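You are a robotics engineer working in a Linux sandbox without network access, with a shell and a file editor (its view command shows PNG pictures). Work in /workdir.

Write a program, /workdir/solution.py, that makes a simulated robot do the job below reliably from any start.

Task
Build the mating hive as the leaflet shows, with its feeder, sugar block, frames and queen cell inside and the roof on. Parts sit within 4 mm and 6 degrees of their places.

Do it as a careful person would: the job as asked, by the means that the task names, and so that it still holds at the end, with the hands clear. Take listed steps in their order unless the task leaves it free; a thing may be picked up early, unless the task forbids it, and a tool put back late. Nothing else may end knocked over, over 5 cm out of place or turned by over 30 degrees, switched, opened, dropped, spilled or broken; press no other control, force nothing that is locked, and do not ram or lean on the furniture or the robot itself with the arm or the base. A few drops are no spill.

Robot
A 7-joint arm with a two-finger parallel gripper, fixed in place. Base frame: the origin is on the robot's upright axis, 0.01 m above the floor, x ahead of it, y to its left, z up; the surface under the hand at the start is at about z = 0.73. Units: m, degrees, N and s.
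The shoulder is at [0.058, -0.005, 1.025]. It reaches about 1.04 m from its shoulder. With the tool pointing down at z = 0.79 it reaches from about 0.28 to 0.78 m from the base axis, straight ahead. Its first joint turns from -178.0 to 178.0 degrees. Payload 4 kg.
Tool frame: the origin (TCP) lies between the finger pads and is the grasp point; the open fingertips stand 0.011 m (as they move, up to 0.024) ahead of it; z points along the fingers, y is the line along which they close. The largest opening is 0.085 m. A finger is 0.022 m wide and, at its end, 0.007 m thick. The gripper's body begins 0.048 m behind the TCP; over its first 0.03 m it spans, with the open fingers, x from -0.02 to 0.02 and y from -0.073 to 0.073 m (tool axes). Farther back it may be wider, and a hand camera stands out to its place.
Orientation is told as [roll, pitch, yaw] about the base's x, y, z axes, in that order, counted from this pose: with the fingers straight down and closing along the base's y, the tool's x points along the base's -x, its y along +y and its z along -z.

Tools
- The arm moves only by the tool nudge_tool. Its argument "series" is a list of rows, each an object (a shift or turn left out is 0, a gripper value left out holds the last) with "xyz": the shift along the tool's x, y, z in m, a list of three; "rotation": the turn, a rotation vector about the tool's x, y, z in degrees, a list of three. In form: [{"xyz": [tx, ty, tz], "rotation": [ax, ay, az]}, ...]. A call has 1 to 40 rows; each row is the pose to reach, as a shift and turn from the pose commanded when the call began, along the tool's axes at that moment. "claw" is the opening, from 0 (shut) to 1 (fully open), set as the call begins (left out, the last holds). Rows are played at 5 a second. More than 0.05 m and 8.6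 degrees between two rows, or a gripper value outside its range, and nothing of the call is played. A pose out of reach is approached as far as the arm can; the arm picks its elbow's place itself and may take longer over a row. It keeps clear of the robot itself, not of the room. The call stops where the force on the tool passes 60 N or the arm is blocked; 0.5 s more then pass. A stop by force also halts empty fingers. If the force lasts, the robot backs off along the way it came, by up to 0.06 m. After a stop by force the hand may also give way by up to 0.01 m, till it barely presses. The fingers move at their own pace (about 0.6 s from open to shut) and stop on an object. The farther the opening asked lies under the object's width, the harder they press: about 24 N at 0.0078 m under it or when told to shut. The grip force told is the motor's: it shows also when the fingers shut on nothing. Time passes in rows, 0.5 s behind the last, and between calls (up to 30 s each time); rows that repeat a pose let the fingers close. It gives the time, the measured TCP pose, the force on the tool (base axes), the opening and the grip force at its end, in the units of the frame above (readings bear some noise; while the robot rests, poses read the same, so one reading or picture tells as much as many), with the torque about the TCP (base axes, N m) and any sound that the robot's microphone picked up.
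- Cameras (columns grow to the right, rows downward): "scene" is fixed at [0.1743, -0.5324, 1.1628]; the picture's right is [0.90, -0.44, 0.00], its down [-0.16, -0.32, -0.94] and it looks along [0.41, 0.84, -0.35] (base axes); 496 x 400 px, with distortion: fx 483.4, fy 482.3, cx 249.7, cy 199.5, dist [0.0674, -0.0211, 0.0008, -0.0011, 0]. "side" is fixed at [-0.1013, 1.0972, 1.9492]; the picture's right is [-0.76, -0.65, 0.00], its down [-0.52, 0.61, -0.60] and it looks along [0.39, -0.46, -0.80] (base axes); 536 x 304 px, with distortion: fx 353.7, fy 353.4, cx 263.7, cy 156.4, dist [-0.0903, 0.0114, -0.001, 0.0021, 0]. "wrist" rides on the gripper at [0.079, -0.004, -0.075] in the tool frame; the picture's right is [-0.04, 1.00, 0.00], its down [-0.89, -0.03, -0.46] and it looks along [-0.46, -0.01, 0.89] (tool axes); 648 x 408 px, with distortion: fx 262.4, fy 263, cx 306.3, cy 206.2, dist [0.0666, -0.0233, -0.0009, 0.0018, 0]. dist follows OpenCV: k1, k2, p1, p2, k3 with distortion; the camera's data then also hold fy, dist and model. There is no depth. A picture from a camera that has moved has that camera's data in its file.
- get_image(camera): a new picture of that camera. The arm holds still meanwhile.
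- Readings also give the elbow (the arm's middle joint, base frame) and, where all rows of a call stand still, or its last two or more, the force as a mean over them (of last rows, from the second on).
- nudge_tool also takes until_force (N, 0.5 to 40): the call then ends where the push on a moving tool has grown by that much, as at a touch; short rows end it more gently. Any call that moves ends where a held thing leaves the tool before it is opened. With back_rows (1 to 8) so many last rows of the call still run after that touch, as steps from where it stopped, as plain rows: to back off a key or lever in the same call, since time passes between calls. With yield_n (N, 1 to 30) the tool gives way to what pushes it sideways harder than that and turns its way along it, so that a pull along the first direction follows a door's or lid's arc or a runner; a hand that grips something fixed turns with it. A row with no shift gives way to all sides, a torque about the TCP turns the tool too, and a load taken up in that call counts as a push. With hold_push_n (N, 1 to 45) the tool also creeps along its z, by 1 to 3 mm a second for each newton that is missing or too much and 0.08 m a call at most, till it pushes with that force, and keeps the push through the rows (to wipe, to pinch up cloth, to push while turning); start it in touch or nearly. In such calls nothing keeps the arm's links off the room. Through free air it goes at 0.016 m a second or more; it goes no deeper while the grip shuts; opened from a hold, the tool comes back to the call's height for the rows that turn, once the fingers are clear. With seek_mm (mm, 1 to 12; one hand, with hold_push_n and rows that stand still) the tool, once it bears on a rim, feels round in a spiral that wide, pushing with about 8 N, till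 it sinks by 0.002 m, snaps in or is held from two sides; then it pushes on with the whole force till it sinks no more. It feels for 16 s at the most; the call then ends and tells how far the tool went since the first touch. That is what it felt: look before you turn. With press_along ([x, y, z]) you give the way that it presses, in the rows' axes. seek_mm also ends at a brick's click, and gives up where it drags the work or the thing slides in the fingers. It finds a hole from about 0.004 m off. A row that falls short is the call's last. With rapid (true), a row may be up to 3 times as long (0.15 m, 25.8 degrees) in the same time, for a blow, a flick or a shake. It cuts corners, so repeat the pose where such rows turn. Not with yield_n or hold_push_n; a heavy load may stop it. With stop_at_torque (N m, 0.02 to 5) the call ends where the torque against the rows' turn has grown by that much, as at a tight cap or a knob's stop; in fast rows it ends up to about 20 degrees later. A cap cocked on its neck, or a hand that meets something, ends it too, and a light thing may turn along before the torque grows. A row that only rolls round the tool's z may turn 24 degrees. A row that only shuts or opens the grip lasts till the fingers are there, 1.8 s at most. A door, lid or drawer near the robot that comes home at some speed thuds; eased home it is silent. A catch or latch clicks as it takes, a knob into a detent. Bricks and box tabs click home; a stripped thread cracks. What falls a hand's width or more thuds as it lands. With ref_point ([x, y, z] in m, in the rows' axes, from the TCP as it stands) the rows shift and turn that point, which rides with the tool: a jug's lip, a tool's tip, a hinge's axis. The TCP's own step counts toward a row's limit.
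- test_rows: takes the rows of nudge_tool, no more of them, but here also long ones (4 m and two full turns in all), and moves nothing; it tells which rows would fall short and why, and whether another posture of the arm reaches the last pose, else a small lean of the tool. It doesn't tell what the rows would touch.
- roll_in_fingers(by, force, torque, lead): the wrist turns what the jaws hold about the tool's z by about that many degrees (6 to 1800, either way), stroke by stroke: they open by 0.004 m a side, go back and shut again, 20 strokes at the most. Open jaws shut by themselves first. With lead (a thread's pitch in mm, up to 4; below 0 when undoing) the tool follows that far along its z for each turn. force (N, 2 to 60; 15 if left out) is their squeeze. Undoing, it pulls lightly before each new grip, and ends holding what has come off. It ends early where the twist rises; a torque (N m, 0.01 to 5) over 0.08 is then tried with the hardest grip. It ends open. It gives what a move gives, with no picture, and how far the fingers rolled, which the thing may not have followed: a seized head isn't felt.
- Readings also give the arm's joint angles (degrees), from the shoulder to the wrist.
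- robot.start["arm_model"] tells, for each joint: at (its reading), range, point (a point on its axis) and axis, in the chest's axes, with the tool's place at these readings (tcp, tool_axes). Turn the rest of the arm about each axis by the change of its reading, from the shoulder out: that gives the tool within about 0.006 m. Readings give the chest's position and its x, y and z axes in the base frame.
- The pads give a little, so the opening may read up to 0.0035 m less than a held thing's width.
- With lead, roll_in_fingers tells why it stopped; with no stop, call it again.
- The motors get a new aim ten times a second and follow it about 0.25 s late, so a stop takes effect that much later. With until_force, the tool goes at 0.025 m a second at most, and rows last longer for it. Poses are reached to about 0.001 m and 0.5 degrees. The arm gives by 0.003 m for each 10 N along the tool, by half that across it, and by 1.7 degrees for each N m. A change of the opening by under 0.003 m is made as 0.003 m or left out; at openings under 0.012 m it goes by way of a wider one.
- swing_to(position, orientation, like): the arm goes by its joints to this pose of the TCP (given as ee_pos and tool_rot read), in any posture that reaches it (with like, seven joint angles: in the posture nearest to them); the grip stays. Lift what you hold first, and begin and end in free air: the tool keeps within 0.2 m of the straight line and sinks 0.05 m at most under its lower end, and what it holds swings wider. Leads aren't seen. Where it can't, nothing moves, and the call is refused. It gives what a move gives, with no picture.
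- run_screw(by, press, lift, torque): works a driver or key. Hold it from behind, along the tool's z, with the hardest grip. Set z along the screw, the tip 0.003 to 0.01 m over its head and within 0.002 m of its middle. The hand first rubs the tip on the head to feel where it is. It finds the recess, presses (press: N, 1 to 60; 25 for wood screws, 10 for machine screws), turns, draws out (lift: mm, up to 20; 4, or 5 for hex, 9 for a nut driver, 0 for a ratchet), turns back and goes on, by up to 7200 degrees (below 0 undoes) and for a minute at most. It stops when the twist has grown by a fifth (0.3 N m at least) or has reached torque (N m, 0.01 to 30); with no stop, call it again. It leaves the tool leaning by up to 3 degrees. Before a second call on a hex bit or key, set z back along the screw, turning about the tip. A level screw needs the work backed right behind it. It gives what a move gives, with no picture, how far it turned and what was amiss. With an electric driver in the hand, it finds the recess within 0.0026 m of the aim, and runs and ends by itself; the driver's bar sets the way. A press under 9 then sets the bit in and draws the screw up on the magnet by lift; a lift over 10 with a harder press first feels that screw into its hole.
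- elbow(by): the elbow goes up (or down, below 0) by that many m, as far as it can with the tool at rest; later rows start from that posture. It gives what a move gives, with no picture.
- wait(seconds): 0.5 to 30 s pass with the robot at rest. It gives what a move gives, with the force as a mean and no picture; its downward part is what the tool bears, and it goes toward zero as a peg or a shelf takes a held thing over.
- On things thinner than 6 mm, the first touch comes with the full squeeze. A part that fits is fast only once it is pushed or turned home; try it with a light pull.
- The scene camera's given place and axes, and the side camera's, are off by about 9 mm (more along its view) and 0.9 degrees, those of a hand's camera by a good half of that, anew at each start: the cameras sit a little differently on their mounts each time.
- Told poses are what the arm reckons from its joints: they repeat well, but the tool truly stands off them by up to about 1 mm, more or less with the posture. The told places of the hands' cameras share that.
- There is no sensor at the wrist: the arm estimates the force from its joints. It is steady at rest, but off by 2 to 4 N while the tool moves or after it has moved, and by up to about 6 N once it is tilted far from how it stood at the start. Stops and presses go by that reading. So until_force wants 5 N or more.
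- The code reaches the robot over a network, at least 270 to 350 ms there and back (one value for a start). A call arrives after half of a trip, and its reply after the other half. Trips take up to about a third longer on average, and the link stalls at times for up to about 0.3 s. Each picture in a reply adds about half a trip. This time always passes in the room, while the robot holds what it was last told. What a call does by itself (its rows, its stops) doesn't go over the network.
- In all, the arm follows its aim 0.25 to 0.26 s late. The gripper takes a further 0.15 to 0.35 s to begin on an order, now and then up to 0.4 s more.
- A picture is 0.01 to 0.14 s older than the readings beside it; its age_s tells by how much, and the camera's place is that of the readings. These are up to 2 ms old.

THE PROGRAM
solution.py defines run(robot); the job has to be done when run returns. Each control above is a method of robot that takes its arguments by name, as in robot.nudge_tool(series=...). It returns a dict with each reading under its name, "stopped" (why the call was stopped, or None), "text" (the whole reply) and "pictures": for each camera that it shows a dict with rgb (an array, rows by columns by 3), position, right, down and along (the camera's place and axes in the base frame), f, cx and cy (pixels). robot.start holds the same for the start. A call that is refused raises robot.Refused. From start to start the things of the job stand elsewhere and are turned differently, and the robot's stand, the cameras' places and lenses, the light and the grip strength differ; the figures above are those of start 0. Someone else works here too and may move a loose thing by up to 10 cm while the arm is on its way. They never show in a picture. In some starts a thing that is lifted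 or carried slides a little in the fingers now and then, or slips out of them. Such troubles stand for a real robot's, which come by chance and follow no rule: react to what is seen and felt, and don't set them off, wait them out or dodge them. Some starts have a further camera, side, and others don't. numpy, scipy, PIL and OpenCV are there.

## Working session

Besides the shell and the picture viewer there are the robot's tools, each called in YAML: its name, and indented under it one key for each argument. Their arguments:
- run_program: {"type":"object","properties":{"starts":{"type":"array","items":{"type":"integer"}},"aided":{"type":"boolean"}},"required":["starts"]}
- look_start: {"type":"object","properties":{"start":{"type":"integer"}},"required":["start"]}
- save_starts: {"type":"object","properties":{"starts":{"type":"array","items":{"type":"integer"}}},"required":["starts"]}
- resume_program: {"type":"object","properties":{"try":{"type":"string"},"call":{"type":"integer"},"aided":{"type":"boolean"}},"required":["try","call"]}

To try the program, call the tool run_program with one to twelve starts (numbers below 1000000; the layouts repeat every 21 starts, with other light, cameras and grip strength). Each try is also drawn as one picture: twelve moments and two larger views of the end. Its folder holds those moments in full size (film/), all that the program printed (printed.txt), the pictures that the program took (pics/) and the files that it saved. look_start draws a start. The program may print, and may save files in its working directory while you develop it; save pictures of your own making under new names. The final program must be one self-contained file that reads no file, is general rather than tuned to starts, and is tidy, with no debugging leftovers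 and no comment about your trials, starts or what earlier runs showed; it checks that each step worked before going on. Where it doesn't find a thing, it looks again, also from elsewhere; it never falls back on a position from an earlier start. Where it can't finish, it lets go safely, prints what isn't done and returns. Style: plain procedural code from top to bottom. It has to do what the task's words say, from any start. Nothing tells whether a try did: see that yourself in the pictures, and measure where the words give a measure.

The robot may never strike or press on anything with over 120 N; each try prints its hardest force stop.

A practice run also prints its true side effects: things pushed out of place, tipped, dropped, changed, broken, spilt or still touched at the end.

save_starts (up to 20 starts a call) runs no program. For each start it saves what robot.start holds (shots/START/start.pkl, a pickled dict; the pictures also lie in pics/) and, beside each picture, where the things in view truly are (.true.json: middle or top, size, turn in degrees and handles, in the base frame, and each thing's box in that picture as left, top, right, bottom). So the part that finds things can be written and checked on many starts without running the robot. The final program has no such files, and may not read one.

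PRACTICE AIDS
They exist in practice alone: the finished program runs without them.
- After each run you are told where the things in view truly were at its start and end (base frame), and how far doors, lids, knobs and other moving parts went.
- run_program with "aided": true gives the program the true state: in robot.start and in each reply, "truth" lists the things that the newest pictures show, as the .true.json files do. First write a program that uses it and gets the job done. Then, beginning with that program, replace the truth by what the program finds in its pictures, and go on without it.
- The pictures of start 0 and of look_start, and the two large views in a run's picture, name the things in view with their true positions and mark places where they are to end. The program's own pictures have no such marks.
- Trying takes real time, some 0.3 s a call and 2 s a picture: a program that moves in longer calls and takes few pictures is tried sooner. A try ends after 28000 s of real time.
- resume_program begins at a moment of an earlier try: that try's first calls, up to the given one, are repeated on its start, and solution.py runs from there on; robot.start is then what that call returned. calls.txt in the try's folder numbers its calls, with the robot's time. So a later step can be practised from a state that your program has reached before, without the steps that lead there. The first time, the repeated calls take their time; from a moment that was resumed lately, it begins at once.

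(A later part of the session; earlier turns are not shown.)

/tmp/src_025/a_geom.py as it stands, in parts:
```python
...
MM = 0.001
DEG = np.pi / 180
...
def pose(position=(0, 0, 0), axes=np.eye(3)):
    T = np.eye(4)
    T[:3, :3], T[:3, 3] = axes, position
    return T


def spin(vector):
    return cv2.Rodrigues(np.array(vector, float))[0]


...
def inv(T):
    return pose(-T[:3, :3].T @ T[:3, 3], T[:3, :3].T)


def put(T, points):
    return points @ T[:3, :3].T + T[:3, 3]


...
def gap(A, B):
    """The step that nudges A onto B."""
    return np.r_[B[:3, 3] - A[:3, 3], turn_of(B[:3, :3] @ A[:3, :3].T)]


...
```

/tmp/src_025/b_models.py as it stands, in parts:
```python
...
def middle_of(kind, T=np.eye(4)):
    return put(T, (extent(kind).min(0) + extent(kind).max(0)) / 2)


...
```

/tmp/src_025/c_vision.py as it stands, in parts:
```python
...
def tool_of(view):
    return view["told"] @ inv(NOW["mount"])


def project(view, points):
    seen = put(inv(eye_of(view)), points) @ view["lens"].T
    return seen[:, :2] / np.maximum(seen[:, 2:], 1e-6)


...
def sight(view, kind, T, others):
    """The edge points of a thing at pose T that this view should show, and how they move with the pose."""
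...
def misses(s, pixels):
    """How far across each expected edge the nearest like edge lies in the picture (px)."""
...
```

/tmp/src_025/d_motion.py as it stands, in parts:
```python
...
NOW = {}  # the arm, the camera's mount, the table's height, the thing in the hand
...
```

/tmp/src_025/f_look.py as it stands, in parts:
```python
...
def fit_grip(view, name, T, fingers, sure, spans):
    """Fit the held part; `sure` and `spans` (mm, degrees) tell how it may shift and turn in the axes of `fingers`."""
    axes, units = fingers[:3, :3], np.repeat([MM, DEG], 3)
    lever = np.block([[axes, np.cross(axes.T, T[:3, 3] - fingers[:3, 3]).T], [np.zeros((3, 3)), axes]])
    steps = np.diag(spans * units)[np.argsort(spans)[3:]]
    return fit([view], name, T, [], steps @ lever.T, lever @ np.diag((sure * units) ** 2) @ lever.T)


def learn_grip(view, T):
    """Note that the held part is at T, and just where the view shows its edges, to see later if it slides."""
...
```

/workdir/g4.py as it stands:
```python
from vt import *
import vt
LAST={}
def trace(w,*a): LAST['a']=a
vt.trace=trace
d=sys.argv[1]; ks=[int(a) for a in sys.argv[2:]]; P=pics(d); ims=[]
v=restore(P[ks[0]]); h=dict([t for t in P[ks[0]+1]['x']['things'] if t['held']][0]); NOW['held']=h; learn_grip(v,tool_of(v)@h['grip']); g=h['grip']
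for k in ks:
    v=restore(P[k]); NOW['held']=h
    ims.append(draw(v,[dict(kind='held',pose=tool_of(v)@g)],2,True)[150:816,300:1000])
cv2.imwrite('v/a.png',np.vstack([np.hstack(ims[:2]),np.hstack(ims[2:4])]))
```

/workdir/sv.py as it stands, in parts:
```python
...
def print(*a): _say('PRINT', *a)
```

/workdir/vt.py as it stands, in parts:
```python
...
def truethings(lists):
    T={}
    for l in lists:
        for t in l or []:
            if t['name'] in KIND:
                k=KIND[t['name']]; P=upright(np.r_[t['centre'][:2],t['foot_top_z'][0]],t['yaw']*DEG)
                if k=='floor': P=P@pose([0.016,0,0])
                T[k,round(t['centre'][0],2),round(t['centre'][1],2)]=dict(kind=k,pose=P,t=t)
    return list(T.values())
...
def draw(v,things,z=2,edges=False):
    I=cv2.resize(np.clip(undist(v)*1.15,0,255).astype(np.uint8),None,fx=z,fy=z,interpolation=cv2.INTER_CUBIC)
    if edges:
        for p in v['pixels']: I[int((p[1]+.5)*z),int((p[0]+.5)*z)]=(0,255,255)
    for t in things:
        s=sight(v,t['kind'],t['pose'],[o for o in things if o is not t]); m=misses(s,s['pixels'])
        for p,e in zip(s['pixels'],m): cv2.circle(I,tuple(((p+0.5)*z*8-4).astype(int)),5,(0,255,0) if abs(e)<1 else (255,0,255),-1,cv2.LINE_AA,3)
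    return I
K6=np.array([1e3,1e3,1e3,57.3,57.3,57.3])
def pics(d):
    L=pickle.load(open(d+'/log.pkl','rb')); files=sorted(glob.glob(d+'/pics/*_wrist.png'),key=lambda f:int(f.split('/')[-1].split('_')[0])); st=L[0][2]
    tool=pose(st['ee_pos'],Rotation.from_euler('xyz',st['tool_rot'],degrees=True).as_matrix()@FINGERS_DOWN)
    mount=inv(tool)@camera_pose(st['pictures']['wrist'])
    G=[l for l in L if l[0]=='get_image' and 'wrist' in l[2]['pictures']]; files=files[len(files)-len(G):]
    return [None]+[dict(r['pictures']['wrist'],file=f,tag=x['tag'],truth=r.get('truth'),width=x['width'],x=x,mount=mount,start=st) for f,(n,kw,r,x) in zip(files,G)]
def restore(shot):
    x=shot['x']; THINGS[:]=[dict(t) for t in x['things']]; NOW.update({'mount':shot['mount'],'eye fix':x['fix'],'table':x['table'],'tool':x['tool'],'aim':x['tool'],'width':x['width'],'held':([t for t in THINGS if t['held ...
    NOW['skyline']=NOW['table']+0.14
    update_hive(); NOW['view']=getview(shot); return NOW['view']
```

View /workdir/v/a.png

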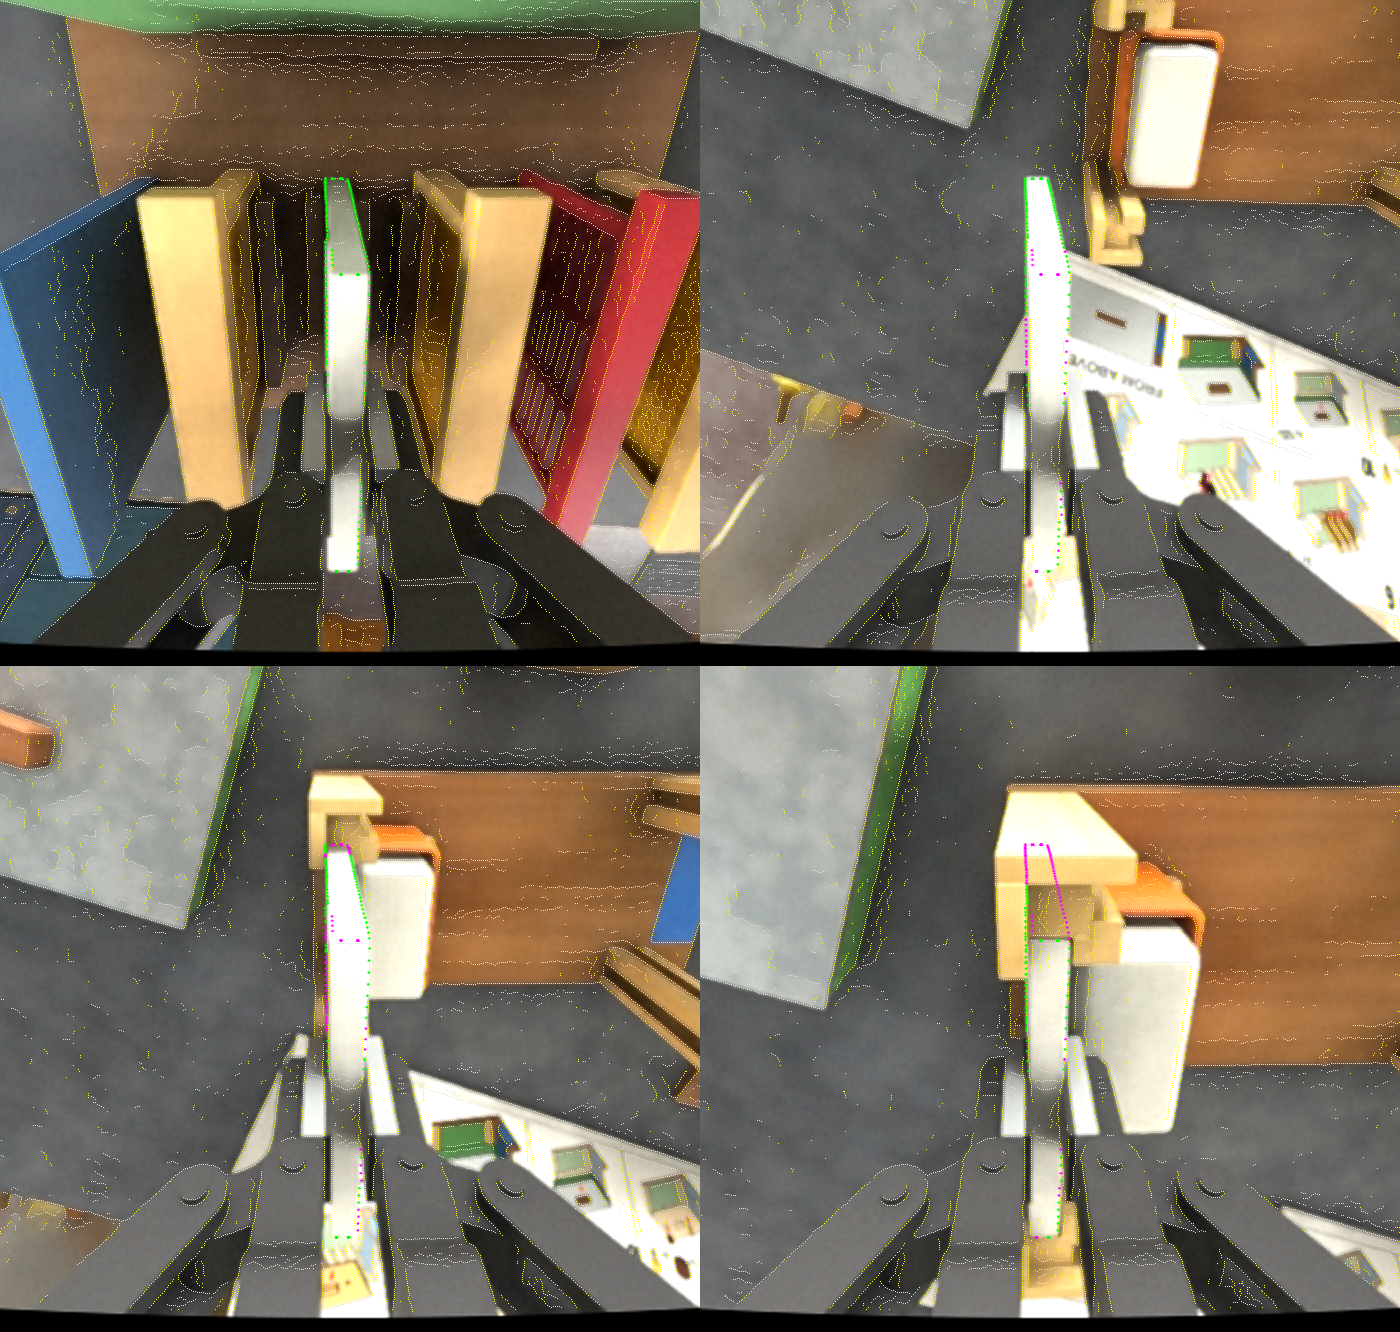

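```bash
cd /workdir && sed -n 1,297p src/c_vision.py; sed -n 28,50p g3.py
```

```text
# ---------------------------------------------------------------- edges of the shapes

OUTLINES = {}


def block_edges(b):
    """Points along a block's edges, one to a row: point, direction, both faces' normals, rounding."""
    rows, axes, half, side = [], np.eye(3), b["half"], -1 if b["hole"] else 1
    for along in range(2 if b["hole"] else 3):
        i, j = [k for k in range(3) if k != along]
        rounding, cut = (b["corner"], b["rim"]) if along == 2 else (b["rim"], b["corner"])
        count = int(2 * (half[along] - cut) / (3 * MM))
        for t, p, q in grid((np.arange(count) + 0.5) / max(count, 1) * 2 - 1, [1, -1], [1, -1]):
            point = axes[along] * t * (half[along] - cut) + p * half[i] * axes[i] + q * half[j] * axes[j]
            rows.append(np.r_[point, axes[along], side * p * axes[i], q * axes[j], rounding])
    count = int(b["corner"] * np.pi / 2 / (1.5 * MM))
    for t, q in grid((np.arange(4 * count * (count > 1)) + 0.5) / max(count, 1) * np.pi / 2, [1, -1]):
        out = np.array([np.cos(t), np.sin(t), 0])
        point = np.sign(out) * (half - b["corner"]) + out * b["corner"] + q * half[2] * UP
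        rows.append(np.r_[point, np.cross(UP, out), side * out, q * UP, b["rim"]])
    rows = np.array(rows)
    rows[:, :3] += b["middle"]
    return rows[rows[:, 11] > 0] if b["hole"] else rows


def inside(shape, points):
    hit = np.zeros(len(points), bool)
    for b in solid(shape):
        out, corner = np.abs(points - b["middle"]) - b["half"], b["corner"] * (b["corner"] > 2 * MM)
        hit |= (out < 1e-9).all(1) & (size(np.maximum(out[:, :2] + corner, 0)) <= corner + 1e-9)
    return hit


def outline(kind):
    if kind not in OUTLINES:
        OUTLINES[kind] = shape_edges(SHAPES[kind])
    return OUTLINES[kind]


def shape_edges(shape):
    """The edges of a whole shape: the outer ones, and the inner ones where one block stands on another."""
    parts = [block_edges(b) for b in shape]
    owner = np.repeat(np.arange(len(shape)), [len(p) for p in parts])
    point, along, a, b, rounding = np.split(np.concatenate(parts), [3, 6, 9, 12], axis=1)
    both, beside, beyond = (inside(shape, point + 0.1 * MM * way) for way in (a + b, a - b, b - a))
    hole = np.array([s["hole"] for s in shape])[owner]
    inner = both & beyond & ~beside & ~hole
    keep = inner | hole | ~(both | beside | beyond)
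    b[inner], rounding[inner] = -b[inner], 0
    colour = np.array([s["colour"] or "" for s in shape])[owner]
    edges = dict(point=point, along=along, a=a, b=b, rounding=rounding, inner=inner, colour=colour)
    return {name: values[keep] for name, values in edges.items()}


def top_edges(edges, T):
    """Which edges bound a coloured face that looks up, and the way out of that face at each."""
    a, b = edges["a"] @ T[:3, :3].T, edges["b"] @ T[:3, :3].T
    top = (np.maximum(a[:, 2], b[:, 2]) > 0.4) & ~edges["inner"] & (edges["colour"] != "")
    return top, np.where(a[:, 2:] > b[:, 2:], b, a)


def hidden(shape, T, eye, points):
    """Which of these points a shape at pose T hides from the eye."""
    eye, points, hit = put(inv(T), eye), put(inv(T), points), np.zeros(len(points), bool)
    slope = 1 / (eye - points + 1e-12)
    for b in solid(shape):
        half = b["half"] - 0.3 * (b["rim"] + b["corner"] * (1 - UP))
        first, second = (b["middle"] - half - points) * slope, (b["middle"] + half - points) * slope
        enter, leave = np.minimum(first, second).max(1), np.maximum(first, second).min(1)
        hit |= (enter < leave) & (leave > 0) & (enter < 1)
    return hit


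# ---------------------------------------------------------------- edges in a picture

WAYS = 12
COLOURS = {  # ranges of hue, saturation and value
    "wood": (10, 62, 0.08, 0.68, 0.24, 1), "brown": (8, 55, 0.25, 0.8, 0.07, 0.75),
    "brick": (-5, 40, 0.25, 0.78, 0.18, 0.75), "orange": (10, 43, 0.5, 1, 0.3, 1),
    "yellow": (36, 70, 0.35, 1, 0.5, 1), "green": (90, 165, 0.14, 1, 0.12, 1),
    "blue": (195, 245, 0.22, 1, 0.2, 1), "red": (-20, 17, 0.5, 1, 0.25, 1),
    "white": (-60, 300, 0, 0.25, 0.5, 1), "grey": (-60, 300, 0, 0.25, 0.25, 0.9)}


def camera_pose(shot):
    axes = np.array([shot["right"], shot["down"], shot["along"]], float).T
    return pose(shot["position"], Rotation.from_matrix(axes).as_matrix())


def picture_edges(image, valid):
    """Edge points to a fraction of a pixel, with the angle of each one's normal."""
    smooth = cv2.GaussianBlur(image, (0, 0), 0.6)
    dx, dy = (cv2.Scharr(smooth, cv2.CV_32F, k, 1 - k) / 32 for k in (1, 0))
    xx, yy, xy = dot(dx, dx), dot(dy, dy), dot(dx, dy)
    strength = np.sqrt((xx + yy + np.hypot(xx - yy, 2 * xy)) / 2)
    cosine, sine = (cv2.GaussianBlur(m, (0, 0), 1.0) for m in (xx - yy, 2 * xy))
    least = np.maximum(0.2 * cv2.dilate(strength, np.ones((5, 5))),
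                       np.maximum(2.5 + 0.02 * smooth.mean(2), 2.5 * np.percentile(strength, 30)))
    v, u = np.nonzero(valid & (strength > least))
    du = (cosine[v, u] > 0).astype(int)
    before, here, after = (strength[v + k * (1 - du), u + k * du] for k in (-1, 0, 1))
    shift = 0.5 * (before - after) / np.minimum(before - 2 * here + after, -1e-6)
    peak = (here >= before) & (here > after)
    return (np.c_[u + shift * du, v + shift * (1 - du)][peak],
            np.arctan2(sine[v, u], cosine[v, u])[peak] / 2 % np.pi)


def colour_maps(image):
    hsv = cv2.cvtColor(np.clip(image / 255, 0, 1), cv2.COLOR_RGB2HSV)
    hsv[..., 0] = (hsv[..., 0] + 60) % 360 - 60
    return {name: cv2.inRange(hsv, limits[::2], limits[1::2]) > 0 for name, limits in COLOURS.items()}


def edge_keys(pixels, angles):
    return np.c_[pixels, 2 * np.cos(2 * angles), 2 * np.sin(2 * angles)]


def make_view(shot, width):
    """A picture of the hand's camera without its distortion, with its edges and the distances to them."""
    rows, columns = shot["rgb"].shape[:2]
    lens = np.array([[shot["f"], 0, shot["cx"] - 0.5], [0, shot.get("fy", shot["f"]), shot["cy"] - 0.5], [0, 0, 1]])
    maps = cv2.initUndistortRectifyMap(lens, np.array(shot.get("dist", [0] * 5), float), None, lens,
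                                       (columns, rows), cv2.CV_32FC1)
    image = cv2.remap(shot["rgb"].astype(np.float32), *maps, cv2.INTER_CUBIC, borderMode=cv2.BORDER_REPLICATE)
    valid = cv2.erode(cv2.remap(np.ones((rows, columns), np.uint8), *maps, cv2.INTER_NEAREST),
                      np.ones((7, 7)), borderValue=0) > 0
    pixels, angles = picture_edges(image, valid)
    distance = np.empty((WAYS, rows, columns), np.uint8)
    for k in range(WAYS):
        u, v = np.rint(pixels[np.cos(2 * (angles - np.pi * k / WAYS)) > np.cos(1.8 * np.pi / WAYS)]).astype(int).T
        free = np.ones((rows, columns), np.uint8)
        free[v, u] = 0
        distance[k] = np.minimum(8 * cv2.distanceTransform(free, cv2.DIST_L2, 5), 255)
    return dict(told=camera_pose(shot), width=width, lens=lens, valid=valid, pixels=pixels, angles=angles,
                tree=cKDTree(edge_keys(pixels, angles)), distance=distance, colours=colour_maps(image),
                light=image.mean(2))


def eye_of(view):
    return view["told"] @ NOW["eye fix"]


def tool_of(view):
    return view["told"] @ inv(NOW["mount"])


def project(view, points):
    seen = put(inv(eye_of(view)), points) @ view["lens"].T
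    return seen[:, :2] / np.maximum(seen[:, 2:], 1e-6)


def look_up(image, pixels):
    """The values of an image at these pixels, 0 outside it."""
    u, v = np.rint(np.clip(pixels, -1, 1e4)).astype(int).T
    rows, columns = image.shape
    return image[v % rows, u % columns] * ((u >= 0) & (u < columns) & (v >= 0) & (v < rows))


# ---------------------------------------------------------------- fitting a shape to pictures

def sight(view, kind, T, others):
    """The edge points of a thing at pose T that this view should show, and how they move with the pose."""
    edges, eye = outline(kind), eye_of(view)
    a, b, along = (edges[name] @ T[:3, :3].T for name in ("a", "b", "along"))
    core = put(T, edges["point"]) - edges["rounding"] * (a + b)
    toward = unit(eye[:3, 3] - core)
    facing = np.c_[dot(a, toward), dot(b, toward)]
    border = facing.prod(1) < 0
    out = unit(np.cross(along, toward))
    out = np.where(border[:, None], out * np.sign(dot(out, a + b))[:, None], unit(a + b))
    points = core + edges["rounding"] * out
    pixels = project(view, points)
    shown = np.where(edges["inner"], facing.min(1), facing.max(1)) > 0
    shown &= (border | (edges["rounding"][:, 0] < 1.8 * MM)) & (size(np.cross(along, toward)) > 0.15)
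    index = np.flatnonzero(shown & look_up(view["valid"], pixels) & (dot(toward, eye[:3, 2]) < -0.2))
    blockers = [(hand_shape(view["width"])[:-3], tool_of(view)), (SHAPES[kind], T)]
    blockers += [(SHAPES[o["kind"]], tool_of(view) @ o["grip"] if o is NOW["held"] else o["pose"]) for o in others]
    for shape, place in blockers:
        index = index[~hidden(shape, place, eye[:3, 3], points[index] + 0.3 * MM * out[index])]
    points, pixels = points[index], pixels[index]
    rates = np.stack([project(view, points + 1e-5 * e) - pixels for e in np.eye(3)], -1) / 1e-5
    tangent = dot(rates, along[index, None])
    normal = unit(tangent) @ [[0, 1], [-1, 0]]
    weight = np.where(border, 1.0, np.where(edges["inner"], 0.3, 0.5))[index] * np.minimum(size(tangent) / 1500, 1)
    top, outward = top_edges(edges, T)
    within = project(view, points - (edges["rounding"][index] + 2.2 * MM) * outward[index])
    colour = np.where(top, edges["colour"], "")[index]
    paint = {name: look_up(view["colours"][name], within[colour == name]) for name in set(colour) - {""}}
    return dict(view=view, index=index, points=points, pixels=pixels, normal=normal, weight=weight,
                angle=np.arctan2(normal[:, 1], normal[:, 0]) % np.pi,
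                rates=np.concatenate([rates, np.cross((points - T[:3, 3])[:, None], rates)], -1),
                paint=paint)


def best_step(sights, spans):
    """Of all steps within ± the rows of `spans`, the one that brings most edge points onto edges."""
    counts = [21 if span.any() else 1 for span in spans]
    steps = grid(*[np.linspace(-1, 1, n) for n in counts]).astype(np.float32)
    score = -0.02 * size(steps) * sum(s["weight"].sum() for s in sights)
    for s in sights:
        every = 1 + len(s["weight"]) * len(sights) // 400
        moves = (s["rates"][::every] @ spans.T).astype(np.float32)
        blur = 8 * np.maximum(0.8, np.abs(dot(moves.swapaxes(1, 2), s["normal"][::every, None])).max(1) / 16)
        maps = s["view"]["distance"]
        u, v = (np.clip(steps @ moves[:, k].T + np.float32(s["pixels"][::every, k] + 0.5), 0,
                        maps.shape[2 - k] - 1).astype(np.int32) for k in (0, 1))
        far = maps[np.rint(s["angle"][::every] / np.pi * WAYS).astype(int) % WAYS, v, u] / np.float32(blur)
        score = score + every * (1 / (1 + far * far)) @ s["weight"][::every]
    return steps[np.argmax(score)] @ spans


def misses(s, pixels):
    """How far across each expected edge the nearest like edge lies in the picture (px)."""
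    view = s["view"]
    far, nearest = view["tree"].query(edge_keys(pixels, s["angle"]), distance_upper_bound=3.5)
    nearest = np.minimum(nearest, len(view["pixels"]) - 1)
    alike = np.isfinite(far) & (np.cos(2 * (view["angles"][nearest] - s["angle"])) > np.cos(36 * DEG))
    return np.where(alike, dot(view["pixels"][nearest] - pixels, s["normal"]), 9.0)


def crowded(s):
    """Edge points with a parallel edge so close by that the picture runs the two together."""
    i, j = cKDTree(s["pixels"]).query_pairs(6, output_type="ndarray").T
    apart = np.abs(dot(s["pixels"][i] - s["pixels"][j], s["normal"][i]))
    close = (np.abs(dot(s["normal"][i], s["normal"][j])) > 0.997) & (apart > 0.4) & (apart < 2.6)
    return np.isin(np.arange(len(s["pixels"])), np.r_[i[close], j[close]])


def fit(views, kind, T, others, spans, doubt):
    """The pose near T at which a thing agrees best with the views.

    `spans` holds the three steps within which it is sought, `doubt` the covariance of T's error."""
    first, trust = T, np.linalg.inv(doubt)
    for scale in (1.0, 0.3):
        T = nudged(T, best_step([sight(view, kind, T, others) for view in views], spans * scale))
    for limits in ((1.6, 1.2, 1.2), (1.0, 0.7, 0.7, 0.7)):
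        sights, seen_at = [sight(view, kind, T, others) for view in views], T
        weights = [s["weight"] * np.where(crowded(s), 0.1, 1) for s in sights]
        for limit in limits:
            knowledge, pull, agreed, sharp = trust.copy(), trust @ gap(T, first), 0.0, 0.0
            for s, weight in zip(sights, weights):
                miss = misses(s, project(s["view"], put(T @ inv(seen_at), s["points"])))
                rates = dot(s["rates"].swapaxes(1, 2), s["normal"][:, None])
                weight = 2 * weight / (1 + (miss / limit) ** 2) ** 2 * (miss < 9)
                knowledge += rates.T @ (rates * weight[:, None])
                pull += rates.T @ (weight * miss)
                agreed += s["weight"] @ (np.abs(miss) < 1.0)
                sharp += s["weight"] @ (1 / (1 + 4 * miss ** 2))
            T = nudged(T, np.linalg.solve(knowledge, pull))
    expected = sum(s["weight"].sum() for s in sights)
    paint = [np.concatenate([s["paint"].get(name, []) for s in sights]) for name in COLOURS]
    right, asked = (sum(count(hits) / (len(hits) + 30) for hits in paint) for count in (np.sum, len))
    return dict(pose=T, doubt=np.linalg.inv(knowledge), support=agreed / (expected + 1), expected=expected,
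                sharp=sharp / (expected + 1), paint=(right + 0.03) / (asked + 0.03))


def spread(shift, height, tilt, turn):
    return np.diag(np.square([shift, shift, height, tilt * DEG, tilt * DEG, turn * DEG]))


def level_spans(kind, within):
    """Steps of a thing over the table that move none of its points much farther than `within`."""
    radius = size(outline(kind)["point"][:, :2]).max()
    return np.diag([within, within, 0, 0, 0, min(within / radius, 12 * DEG) * (kind not in ROUND)])[[0, 1, 5]]


def hand_eye(views, results, T):
    """The true mount of the camera, from the fits of one upright thing near T to several views.

    Also gives the thing's pose and how badly the fits disagree."""
    seen = [inv(eye_of(view)) @ r["pose"] for view, r in zip(views, results)]
    trust = [np.linalg.cholesky(np.linalg.inv(4 * r["doubt"] + spread(0.3 * MM, 0.3 * MM, 0.05, 0.05))).T
             for r in results]

    def poses(x):
        return nudged(NOW["eye fix"], x[:6]), upright(T[:3, 3] + x[6:9], yaw_of(T) + x[9])

    def errors(x):
        fix, place = poses(x)
        return np.concatenate([weights @ gap(place, view["told"] @ fix @ C) for view, C, weights in zip(views, seen, trust)]
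                              + [gap(np.eye(4), fix) / np.repeat([6 * MM, 0.8 * DEG], 3)])

    x = np.zeros(10)
    for _ in range(3):
        left = errors(x)
        x += np.linalg.lstsq(np.array([left - errors(x + 1e-5 * e) for e in np.eye(10)]).T / 1e-5, left, rcond=None)[0]
    return *poses(x), np.sqrt(np.mean(errors(x) ** 2))


# ---------------------------------------------------------------- searching a picture for a shape

CELL = 3 * MM
HEADINGS = 24


if __name__=='__main__':
    R=sum(Pool(2).map(one,sys.argv[1:]),[])
    bad=[r for r in R if size(r[3])>2.3 or abs(r[4]-r[5])>1.3]
    for r in bad: print(r[0],r[1],r[2][:8],'w%d'%(r[8]*1e3),r[3],'%.1f/%d'%(r[4],r[5]),*r[6],r[7])
    print(len(R),len(bad),'rms',np.sqrt(np.mean([r[3]**2 for r in R],0)).round(3).tolist(),np.sqrt(np.mean([(r[4]-r[5])**2 for r in R])), np.bincount([r[7] for r in R]))
```

```bash
cd /workdir && time python g3.py runs/025_start{98,123,124,126,127,128,129,131,137,141} | cut -c1-120 | tail -40; python g4.py runs/025_start129 83 84 86 99
```

```text
98 130 bung w33 [-1.3 -1.3  0.7] 2.3/0 0.44 0.49 0.58 2
26 127 queen ce w20 [-1.1 -0.3 -2.4] 0.3/0 0.47 0.51 0.52 0
28 27 sugar bl w36 [ 1.3 -1.8  0.6] 0.2/0 0.82 0.83 0.84 0
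29 38 end wall w8 [ 1.0 -8.7  7.3] 10.1/0 0.47 0.5 0.66 2
29 49 end wall w8 [  0.6 -10.7   5.4] 11.1/0 0.53 0.54 0.68 2
29 68 entrance w8 [-0.3 -2.4 -1.8] 1.7/0 0.42 0.66 0.75 2
29 69 entrance w8 [ 0.0 -7.8 -7.0] 5.7/0 0.45 0.46 0.65 2
29 84 side wal w8 [-0.3  0.1  5.4] 0.3/1 0.56 0.57 0.53 0
29 85 side wal w8 [-1.0  0.3  5.3] 0.2/1 0.59 0.58 0.56 0
29 86 side wal w8 [-1.0 -0.3  6.2] 1.9/3 0.42 0.45 0.49 0
29 87 side wal w8 [-0.4  0.4  8.5] 0.3/1 0.53 0.62 0.6 1
29 88 side wal w8 [-0.8  0.3  8.9] 0.3/1 0.58 0.53 0.56 0
29 89 side wal w8 [3.9 0.1 3.3] 10.3/7 0.36 0.45 0.54 2
29 90 side wal w8 [ 4.4 -0.1  3.7] 0.1/4 0.59 0.61 0.61 0
29 91 side wal w8 [4.2 0.5 3.7] 0.1/4 0.55 0.56 0.59 0
29 95 side wal w8 [ 1.7 -0.3 -4.3] 0.4/3 0.45 0.57 0.62 1
29 96 side wal w8 [ 0.6 -0.2 -3.3] 3.1/8 0.41 0.49 0.55 2
29 97 side wal w8 [ 0.9  0.2 -3.5] 0.3/5 0.58 0.57 0.58 0
29 98 side wal w8 [ 0.8 -0.3 -3.0] 0.2/5 0.6 0.61 0.61 0
29 99 side wal w8 [ 1.8 -0.3 -3.5] 0.1/6 0.48 0.48 0.54 0
29 100 side wal w8 [ 8.0 -0.2 -6.6] 0.3/17 0.38 0.41 0.51 0
29 101 side wal w8 [ 7.6  0.4 -6.4] 0.2/16 0.4 0.44 0.53 0
29 102 side wal w8 [ 2.7 -0.2 -8.7] 5.6/16 0.37 0.39 0.5 2
29 103 side wal w8 [ 1.9 -1.0 -8.8] 0.5/10 0.49 0.5 0.53 0
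29 104 side wal w8 [ 1.8 -1.1 -8.1] 0.6/10 0.48 0.49 0.5 0
29 105 side wal w8 [  3.0  -1.5 -13.4] 3.0/17 0.36 0.44 0.5 2
29 106 side wal w8 [  3.5  -0.2 -13.4] 12.4/16 0.53 0.53 0.5 0
29 107 side wal w8 [  4.0  -0.1 -12.9] 0.2/14 0.52 0.52 0.49 0
29 108 side wal w8 [  3.8  -0.9 -13.8] 0.1/13 0.52 0.53 0.55 0
29 109 side wal w8 [  3.8  -1.2 -12.6] 0.6/13 0.5 0.5 0.56 0
31 36 sugar bl w36 [ 0.7  1.5 -1.0] 2.6/0 0.53 0.58 0.72 2
31 69 side wal w50 [-0.2  0.3  0.2] 0.5/2 0.66 0.66 0.66 0
37 37 end wall w8 [-0.6 -2.5 -2.2] 1.2/0 0.66 0.68 0.8 2
37 38 end wall w8 [-0.5 -2.7 -1.6] 0.4/0 0.61 0.62 0.64 0
621 34 rms [0.901, 0.885, 1.706] 1.810760647386419 [575  29  17]
real	0m54.778s
user	1m35.038s
sys	0m3.016s
```

View /workdir/v/a.png

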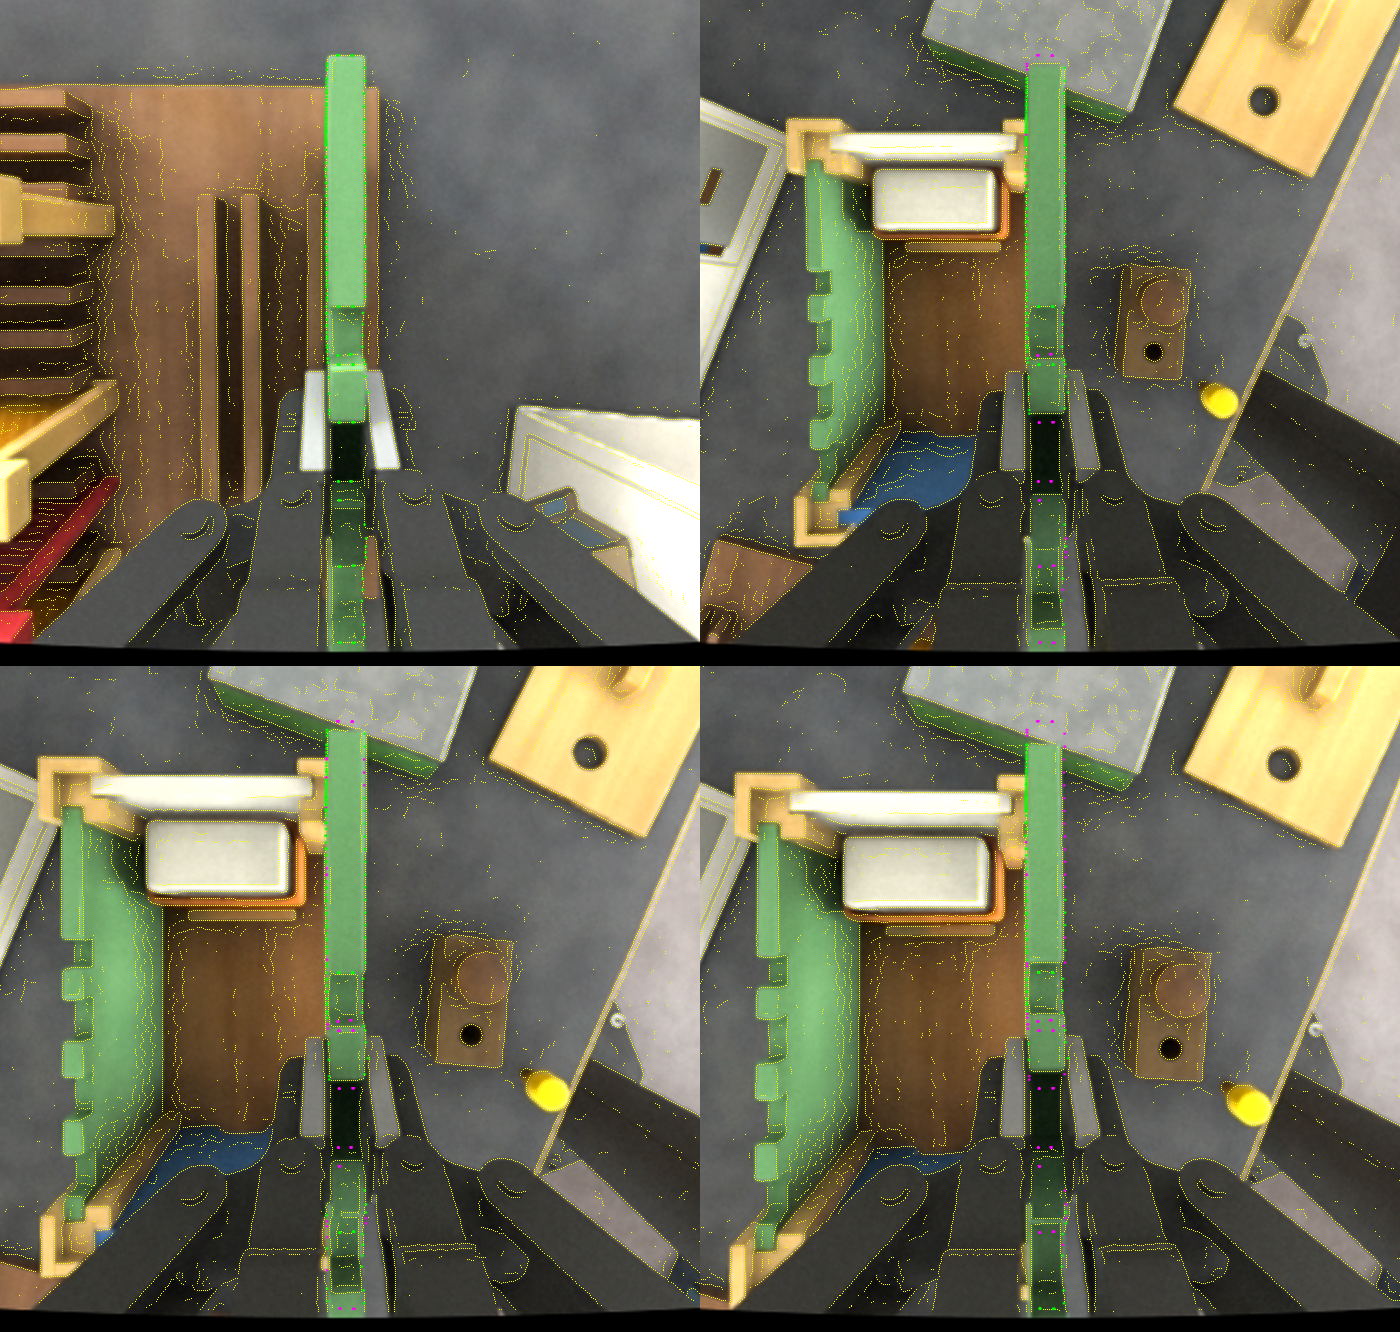

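```bash
cd /workdir && cat > g5.py <<'E'
from vt import *
import vt
d=sys.argv[1]; k0,k=[int(a) for a in sys.argv[2:4]]; P=pics(d)
v=restore(P[k0]); h=dict([t for t in P[k0+1]['x']['things'] if t['held']][0]); NOW['held']=h; learn_grip(v,tool_of(v)@h['grip']); g=h['grip']
v=restore(P[k]); NOW['held']=h; tool=tool_of(v); T=tool@g; pl=tool@h['plumb']
out=[]
for dx in np.arange(-3,3.1,0.5):
  for dz in np.arange(0,10,0.5):
    for a in np.arange(-3,3.1,0.5):
        Q=pl@pose([dx*MM,0,dz*MM],spin([0,a*DEG,0]))@inv(pl)@T
        s=sight(v,'held',Q,[]); m=misses(s,s['pixels']); out.append((s['weight']@(1/(1+4*m**2))/(s['weight'].sum()+1),dx,dz,a))
out.sort(reverse=True); print(np.array(out[:8]))
_,dx,dz,a=out[0]; Q=pl@pose([dx*MM,0,dz*MM],spin([0,a*DEG,0]))@inv(pl)@T
r=fit_grip(v,'held',Q,pl,[0.8,0.5,4,0.3,4,0.5],np.zeros(6)); print(r['sharp'],gap(Q,r['pose'])*K6)
s=sight(v,'held',r['pose'],[]); ac=np.abs(s['normal'][:,1])>0.8; print(s['weight'][ac].sum(),s['weight'].sum())
cv2.imwrite('v/a.png',draw(v,[dict(kind='held',pose=r['pose'])],3,True)[200:,750:1200])
E
python g5.py runs/025_start129 83 84
```

```text
[[ 0.57  1.5   3.    2.5 ]
 [ 0.56 -2.    9.5  -3.  ]
 [ 0.56  1.5   3.    3.  ]
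 [ 0.55 -2.    9.5  -2.5 ]
 [ 0.55  1.5   2.5   2.5 ]
 [ 0.55  1.    3.5   2.5 ]
 [ 0.55  0.    2.5   2.  ]
 [ 0.54  1.    3.5   3.  ]]
0.6202472430933729 [ 0.42 -0.03  0.   -0.09 -0.25 -0.08]
46.8 130.92182916535018
```

View /workdir/v/a.png

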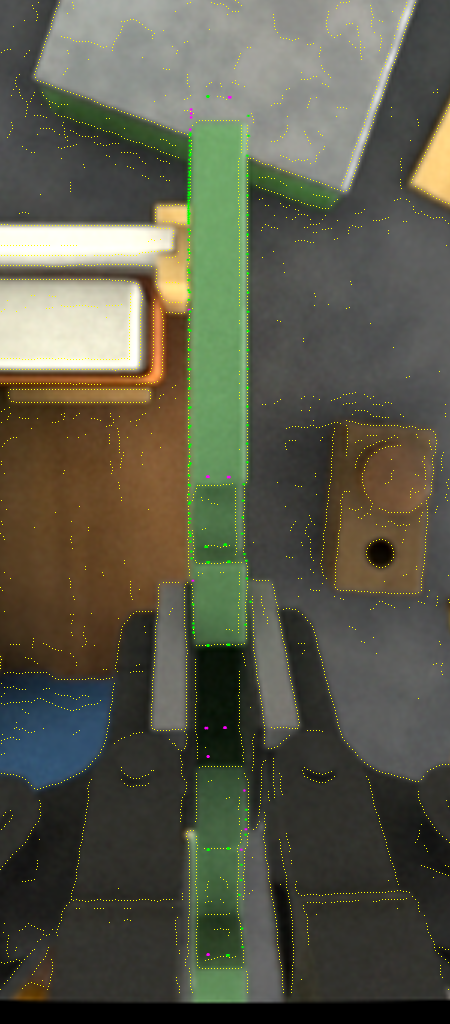

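```bash
cd /workdir && cat > g5.py <<'E'
from vt import *
import vt
d=sys.argv[1]; k0,k=[int(a) for a in sys.argv[2:4]]; P=pics(d)
v=restore(P[k0]); h=dict([t for t in P[k0+1]['x']['things'] if t['held']][0]); NOW['held']=h; learn_grip(v,tool_of(v)@h['grip']); g=h['grip']
def tr(s,v):
    pl=tool_of(v)@h['plumb']
    return [(put(inv(pl),np.array(t['centre']))*1e3,t['tilt'],t['foot_top_z']) for t in s['truth'] if 'notched' in t['name']], put(inv(pl),middle_of(h['kind'],tool_of(v)@g))*1e3, pl[:3,:3]
print(tr(P[k0],v))
v=restore(P[k]); NOW['held']=h; tool=tool_of(v); T=tool@g; pl=tool@h['plumb']
print(tr(P[k],v))
out=[]
s0=sight(v,'held',T,[])
for dx in np.arange(-8,8.1,0.33):
  for dz in np.arange(-2,14,0.5):
    for a in np.arange(-6,6.1,0.33):
        D=pl@pose([dx*MM,0,dz*MM],spin([0,a*DEG,0]))@inv(pl)
        m=misses(s0,project(v,put(D,s0['points']))); out.append((s0['weight']@(1/(1+4*m**2))/(s0['weight'].sum()+1),dx,dz,a))
out.sort(reverse=True); print(np.array(out[:8]))
_,dx,dz,a=out[0]; Q=pl@pose([dx*MM,0,dz*MM],spin([0,a*DEG,0]))@inv(pl)@T
r=fit_grip(v,'held',Q,pl,[0.8,0.5,4,0.3,4,0.5],np.zeros(6)); print(r['sharp'],gap(Q,r['pose'])*K6)
cv2.imwrite('v/a.png',draw(v,[dict(kind='held',pose=r['pose'])],3,True)[200:,750:1200])
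E
python g5.py runs/025_start129 83 84
```

```text
([(array([-338.89,  -52.55,   36.2 ]), 0, [0.749, 0.849]), (array([ 4.11, -0.23, 44.39]), 0, [0.741, 0.841])], array([ 4.32, -0.39, 44.73]), array([[-0.22,  0.97,  0.  ],
       [ 0.97,  0.22,  0.  ],
       [-0.  ,  0.  , -1.  ]]))
([(array([   3.25, -120.58,  184.02]), 0, [0.749, 0.849]), (array([ 4.37, -0.37, 49.69]), 1, [0.882, 0.984])], array([ 4.32, -0.39, 44.73]), array([[ 0.5 , -0.87,  0.  ],
       [-0.87, -0.5 , -0.  ],
       [ 0.  , -0.  , -1.  ]]))
[[ 0.57  1.24  3.    2.91]
 [ 0.57  1.24  3.5   3.24]
 [ 0.56 -2.06 10.   -3.36]
 [ 0.56 -2.06 10.   -3.69]
 [ 0.56 -2.06  9.5  -3.03]
 [ 0.56 -2.06  9.5  -2.7 ]
 [ 0.56 -2.39 10.5  -3.69]
 [ 0.56 -2.39 10.5  -4.02]]
0.6203861714203213 [ 0.22  0.3  -0.07  0.24 -0.06 -0.08]
```

```bash
cd /workdir && cat > g6.py <<'E'
from vt import *
d=sys.argv[1]; k0,k=[int(a) for a in sys.argv[2:4]]; P=pics(d)
v=restore(P[k0]); h=dict([t for t in P[k0+1]['x']['things'] if t['held']][0]); NOW['held']=h; learn_grip(v,tool_of(v)@h['grip']); g=h['grip']
ims=[draw(v,[dict(kind='held',pose=tool_of(v)@g)],3,True)[200:,850:1100]]
v=restore(P[k]); NOW['held']=h; tool=tool_of(v); T=tool@g; pl=tool@h['plumb']
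for a in (-0.7,0,0.7):
    Q=pl@pose([0*MM,0,5.3*MM],spin([0,a*DEG,0]))@inv(pl)@T
    r=fit_grip(v,'held',Q,pl,[0.8,0.5,4,0.3,4,0.5],np.zeros(6)); print(r['sharp'],gap(Q,r['pose'])*K6)
    ims.append(draw(v,[dict(kind='held',pose=Q)],3,True)[200:,850:1100])
cv2.imwrite('v/a.png',np.hstack(ims))
E
python g6.py runs/025_start129 83 84
```

```text
0.5946600487339506 [ 0.81 -1.94 -0.33 -1.05 -0.72 -0.01]
0.5919537270859689 [ 0.22 -0.95 -0.38 -0.45 -0.37 -0.02]
0.5915923806452307 [-0.36  0.04 -0.44  0.15 -0.02 -0.01]
```

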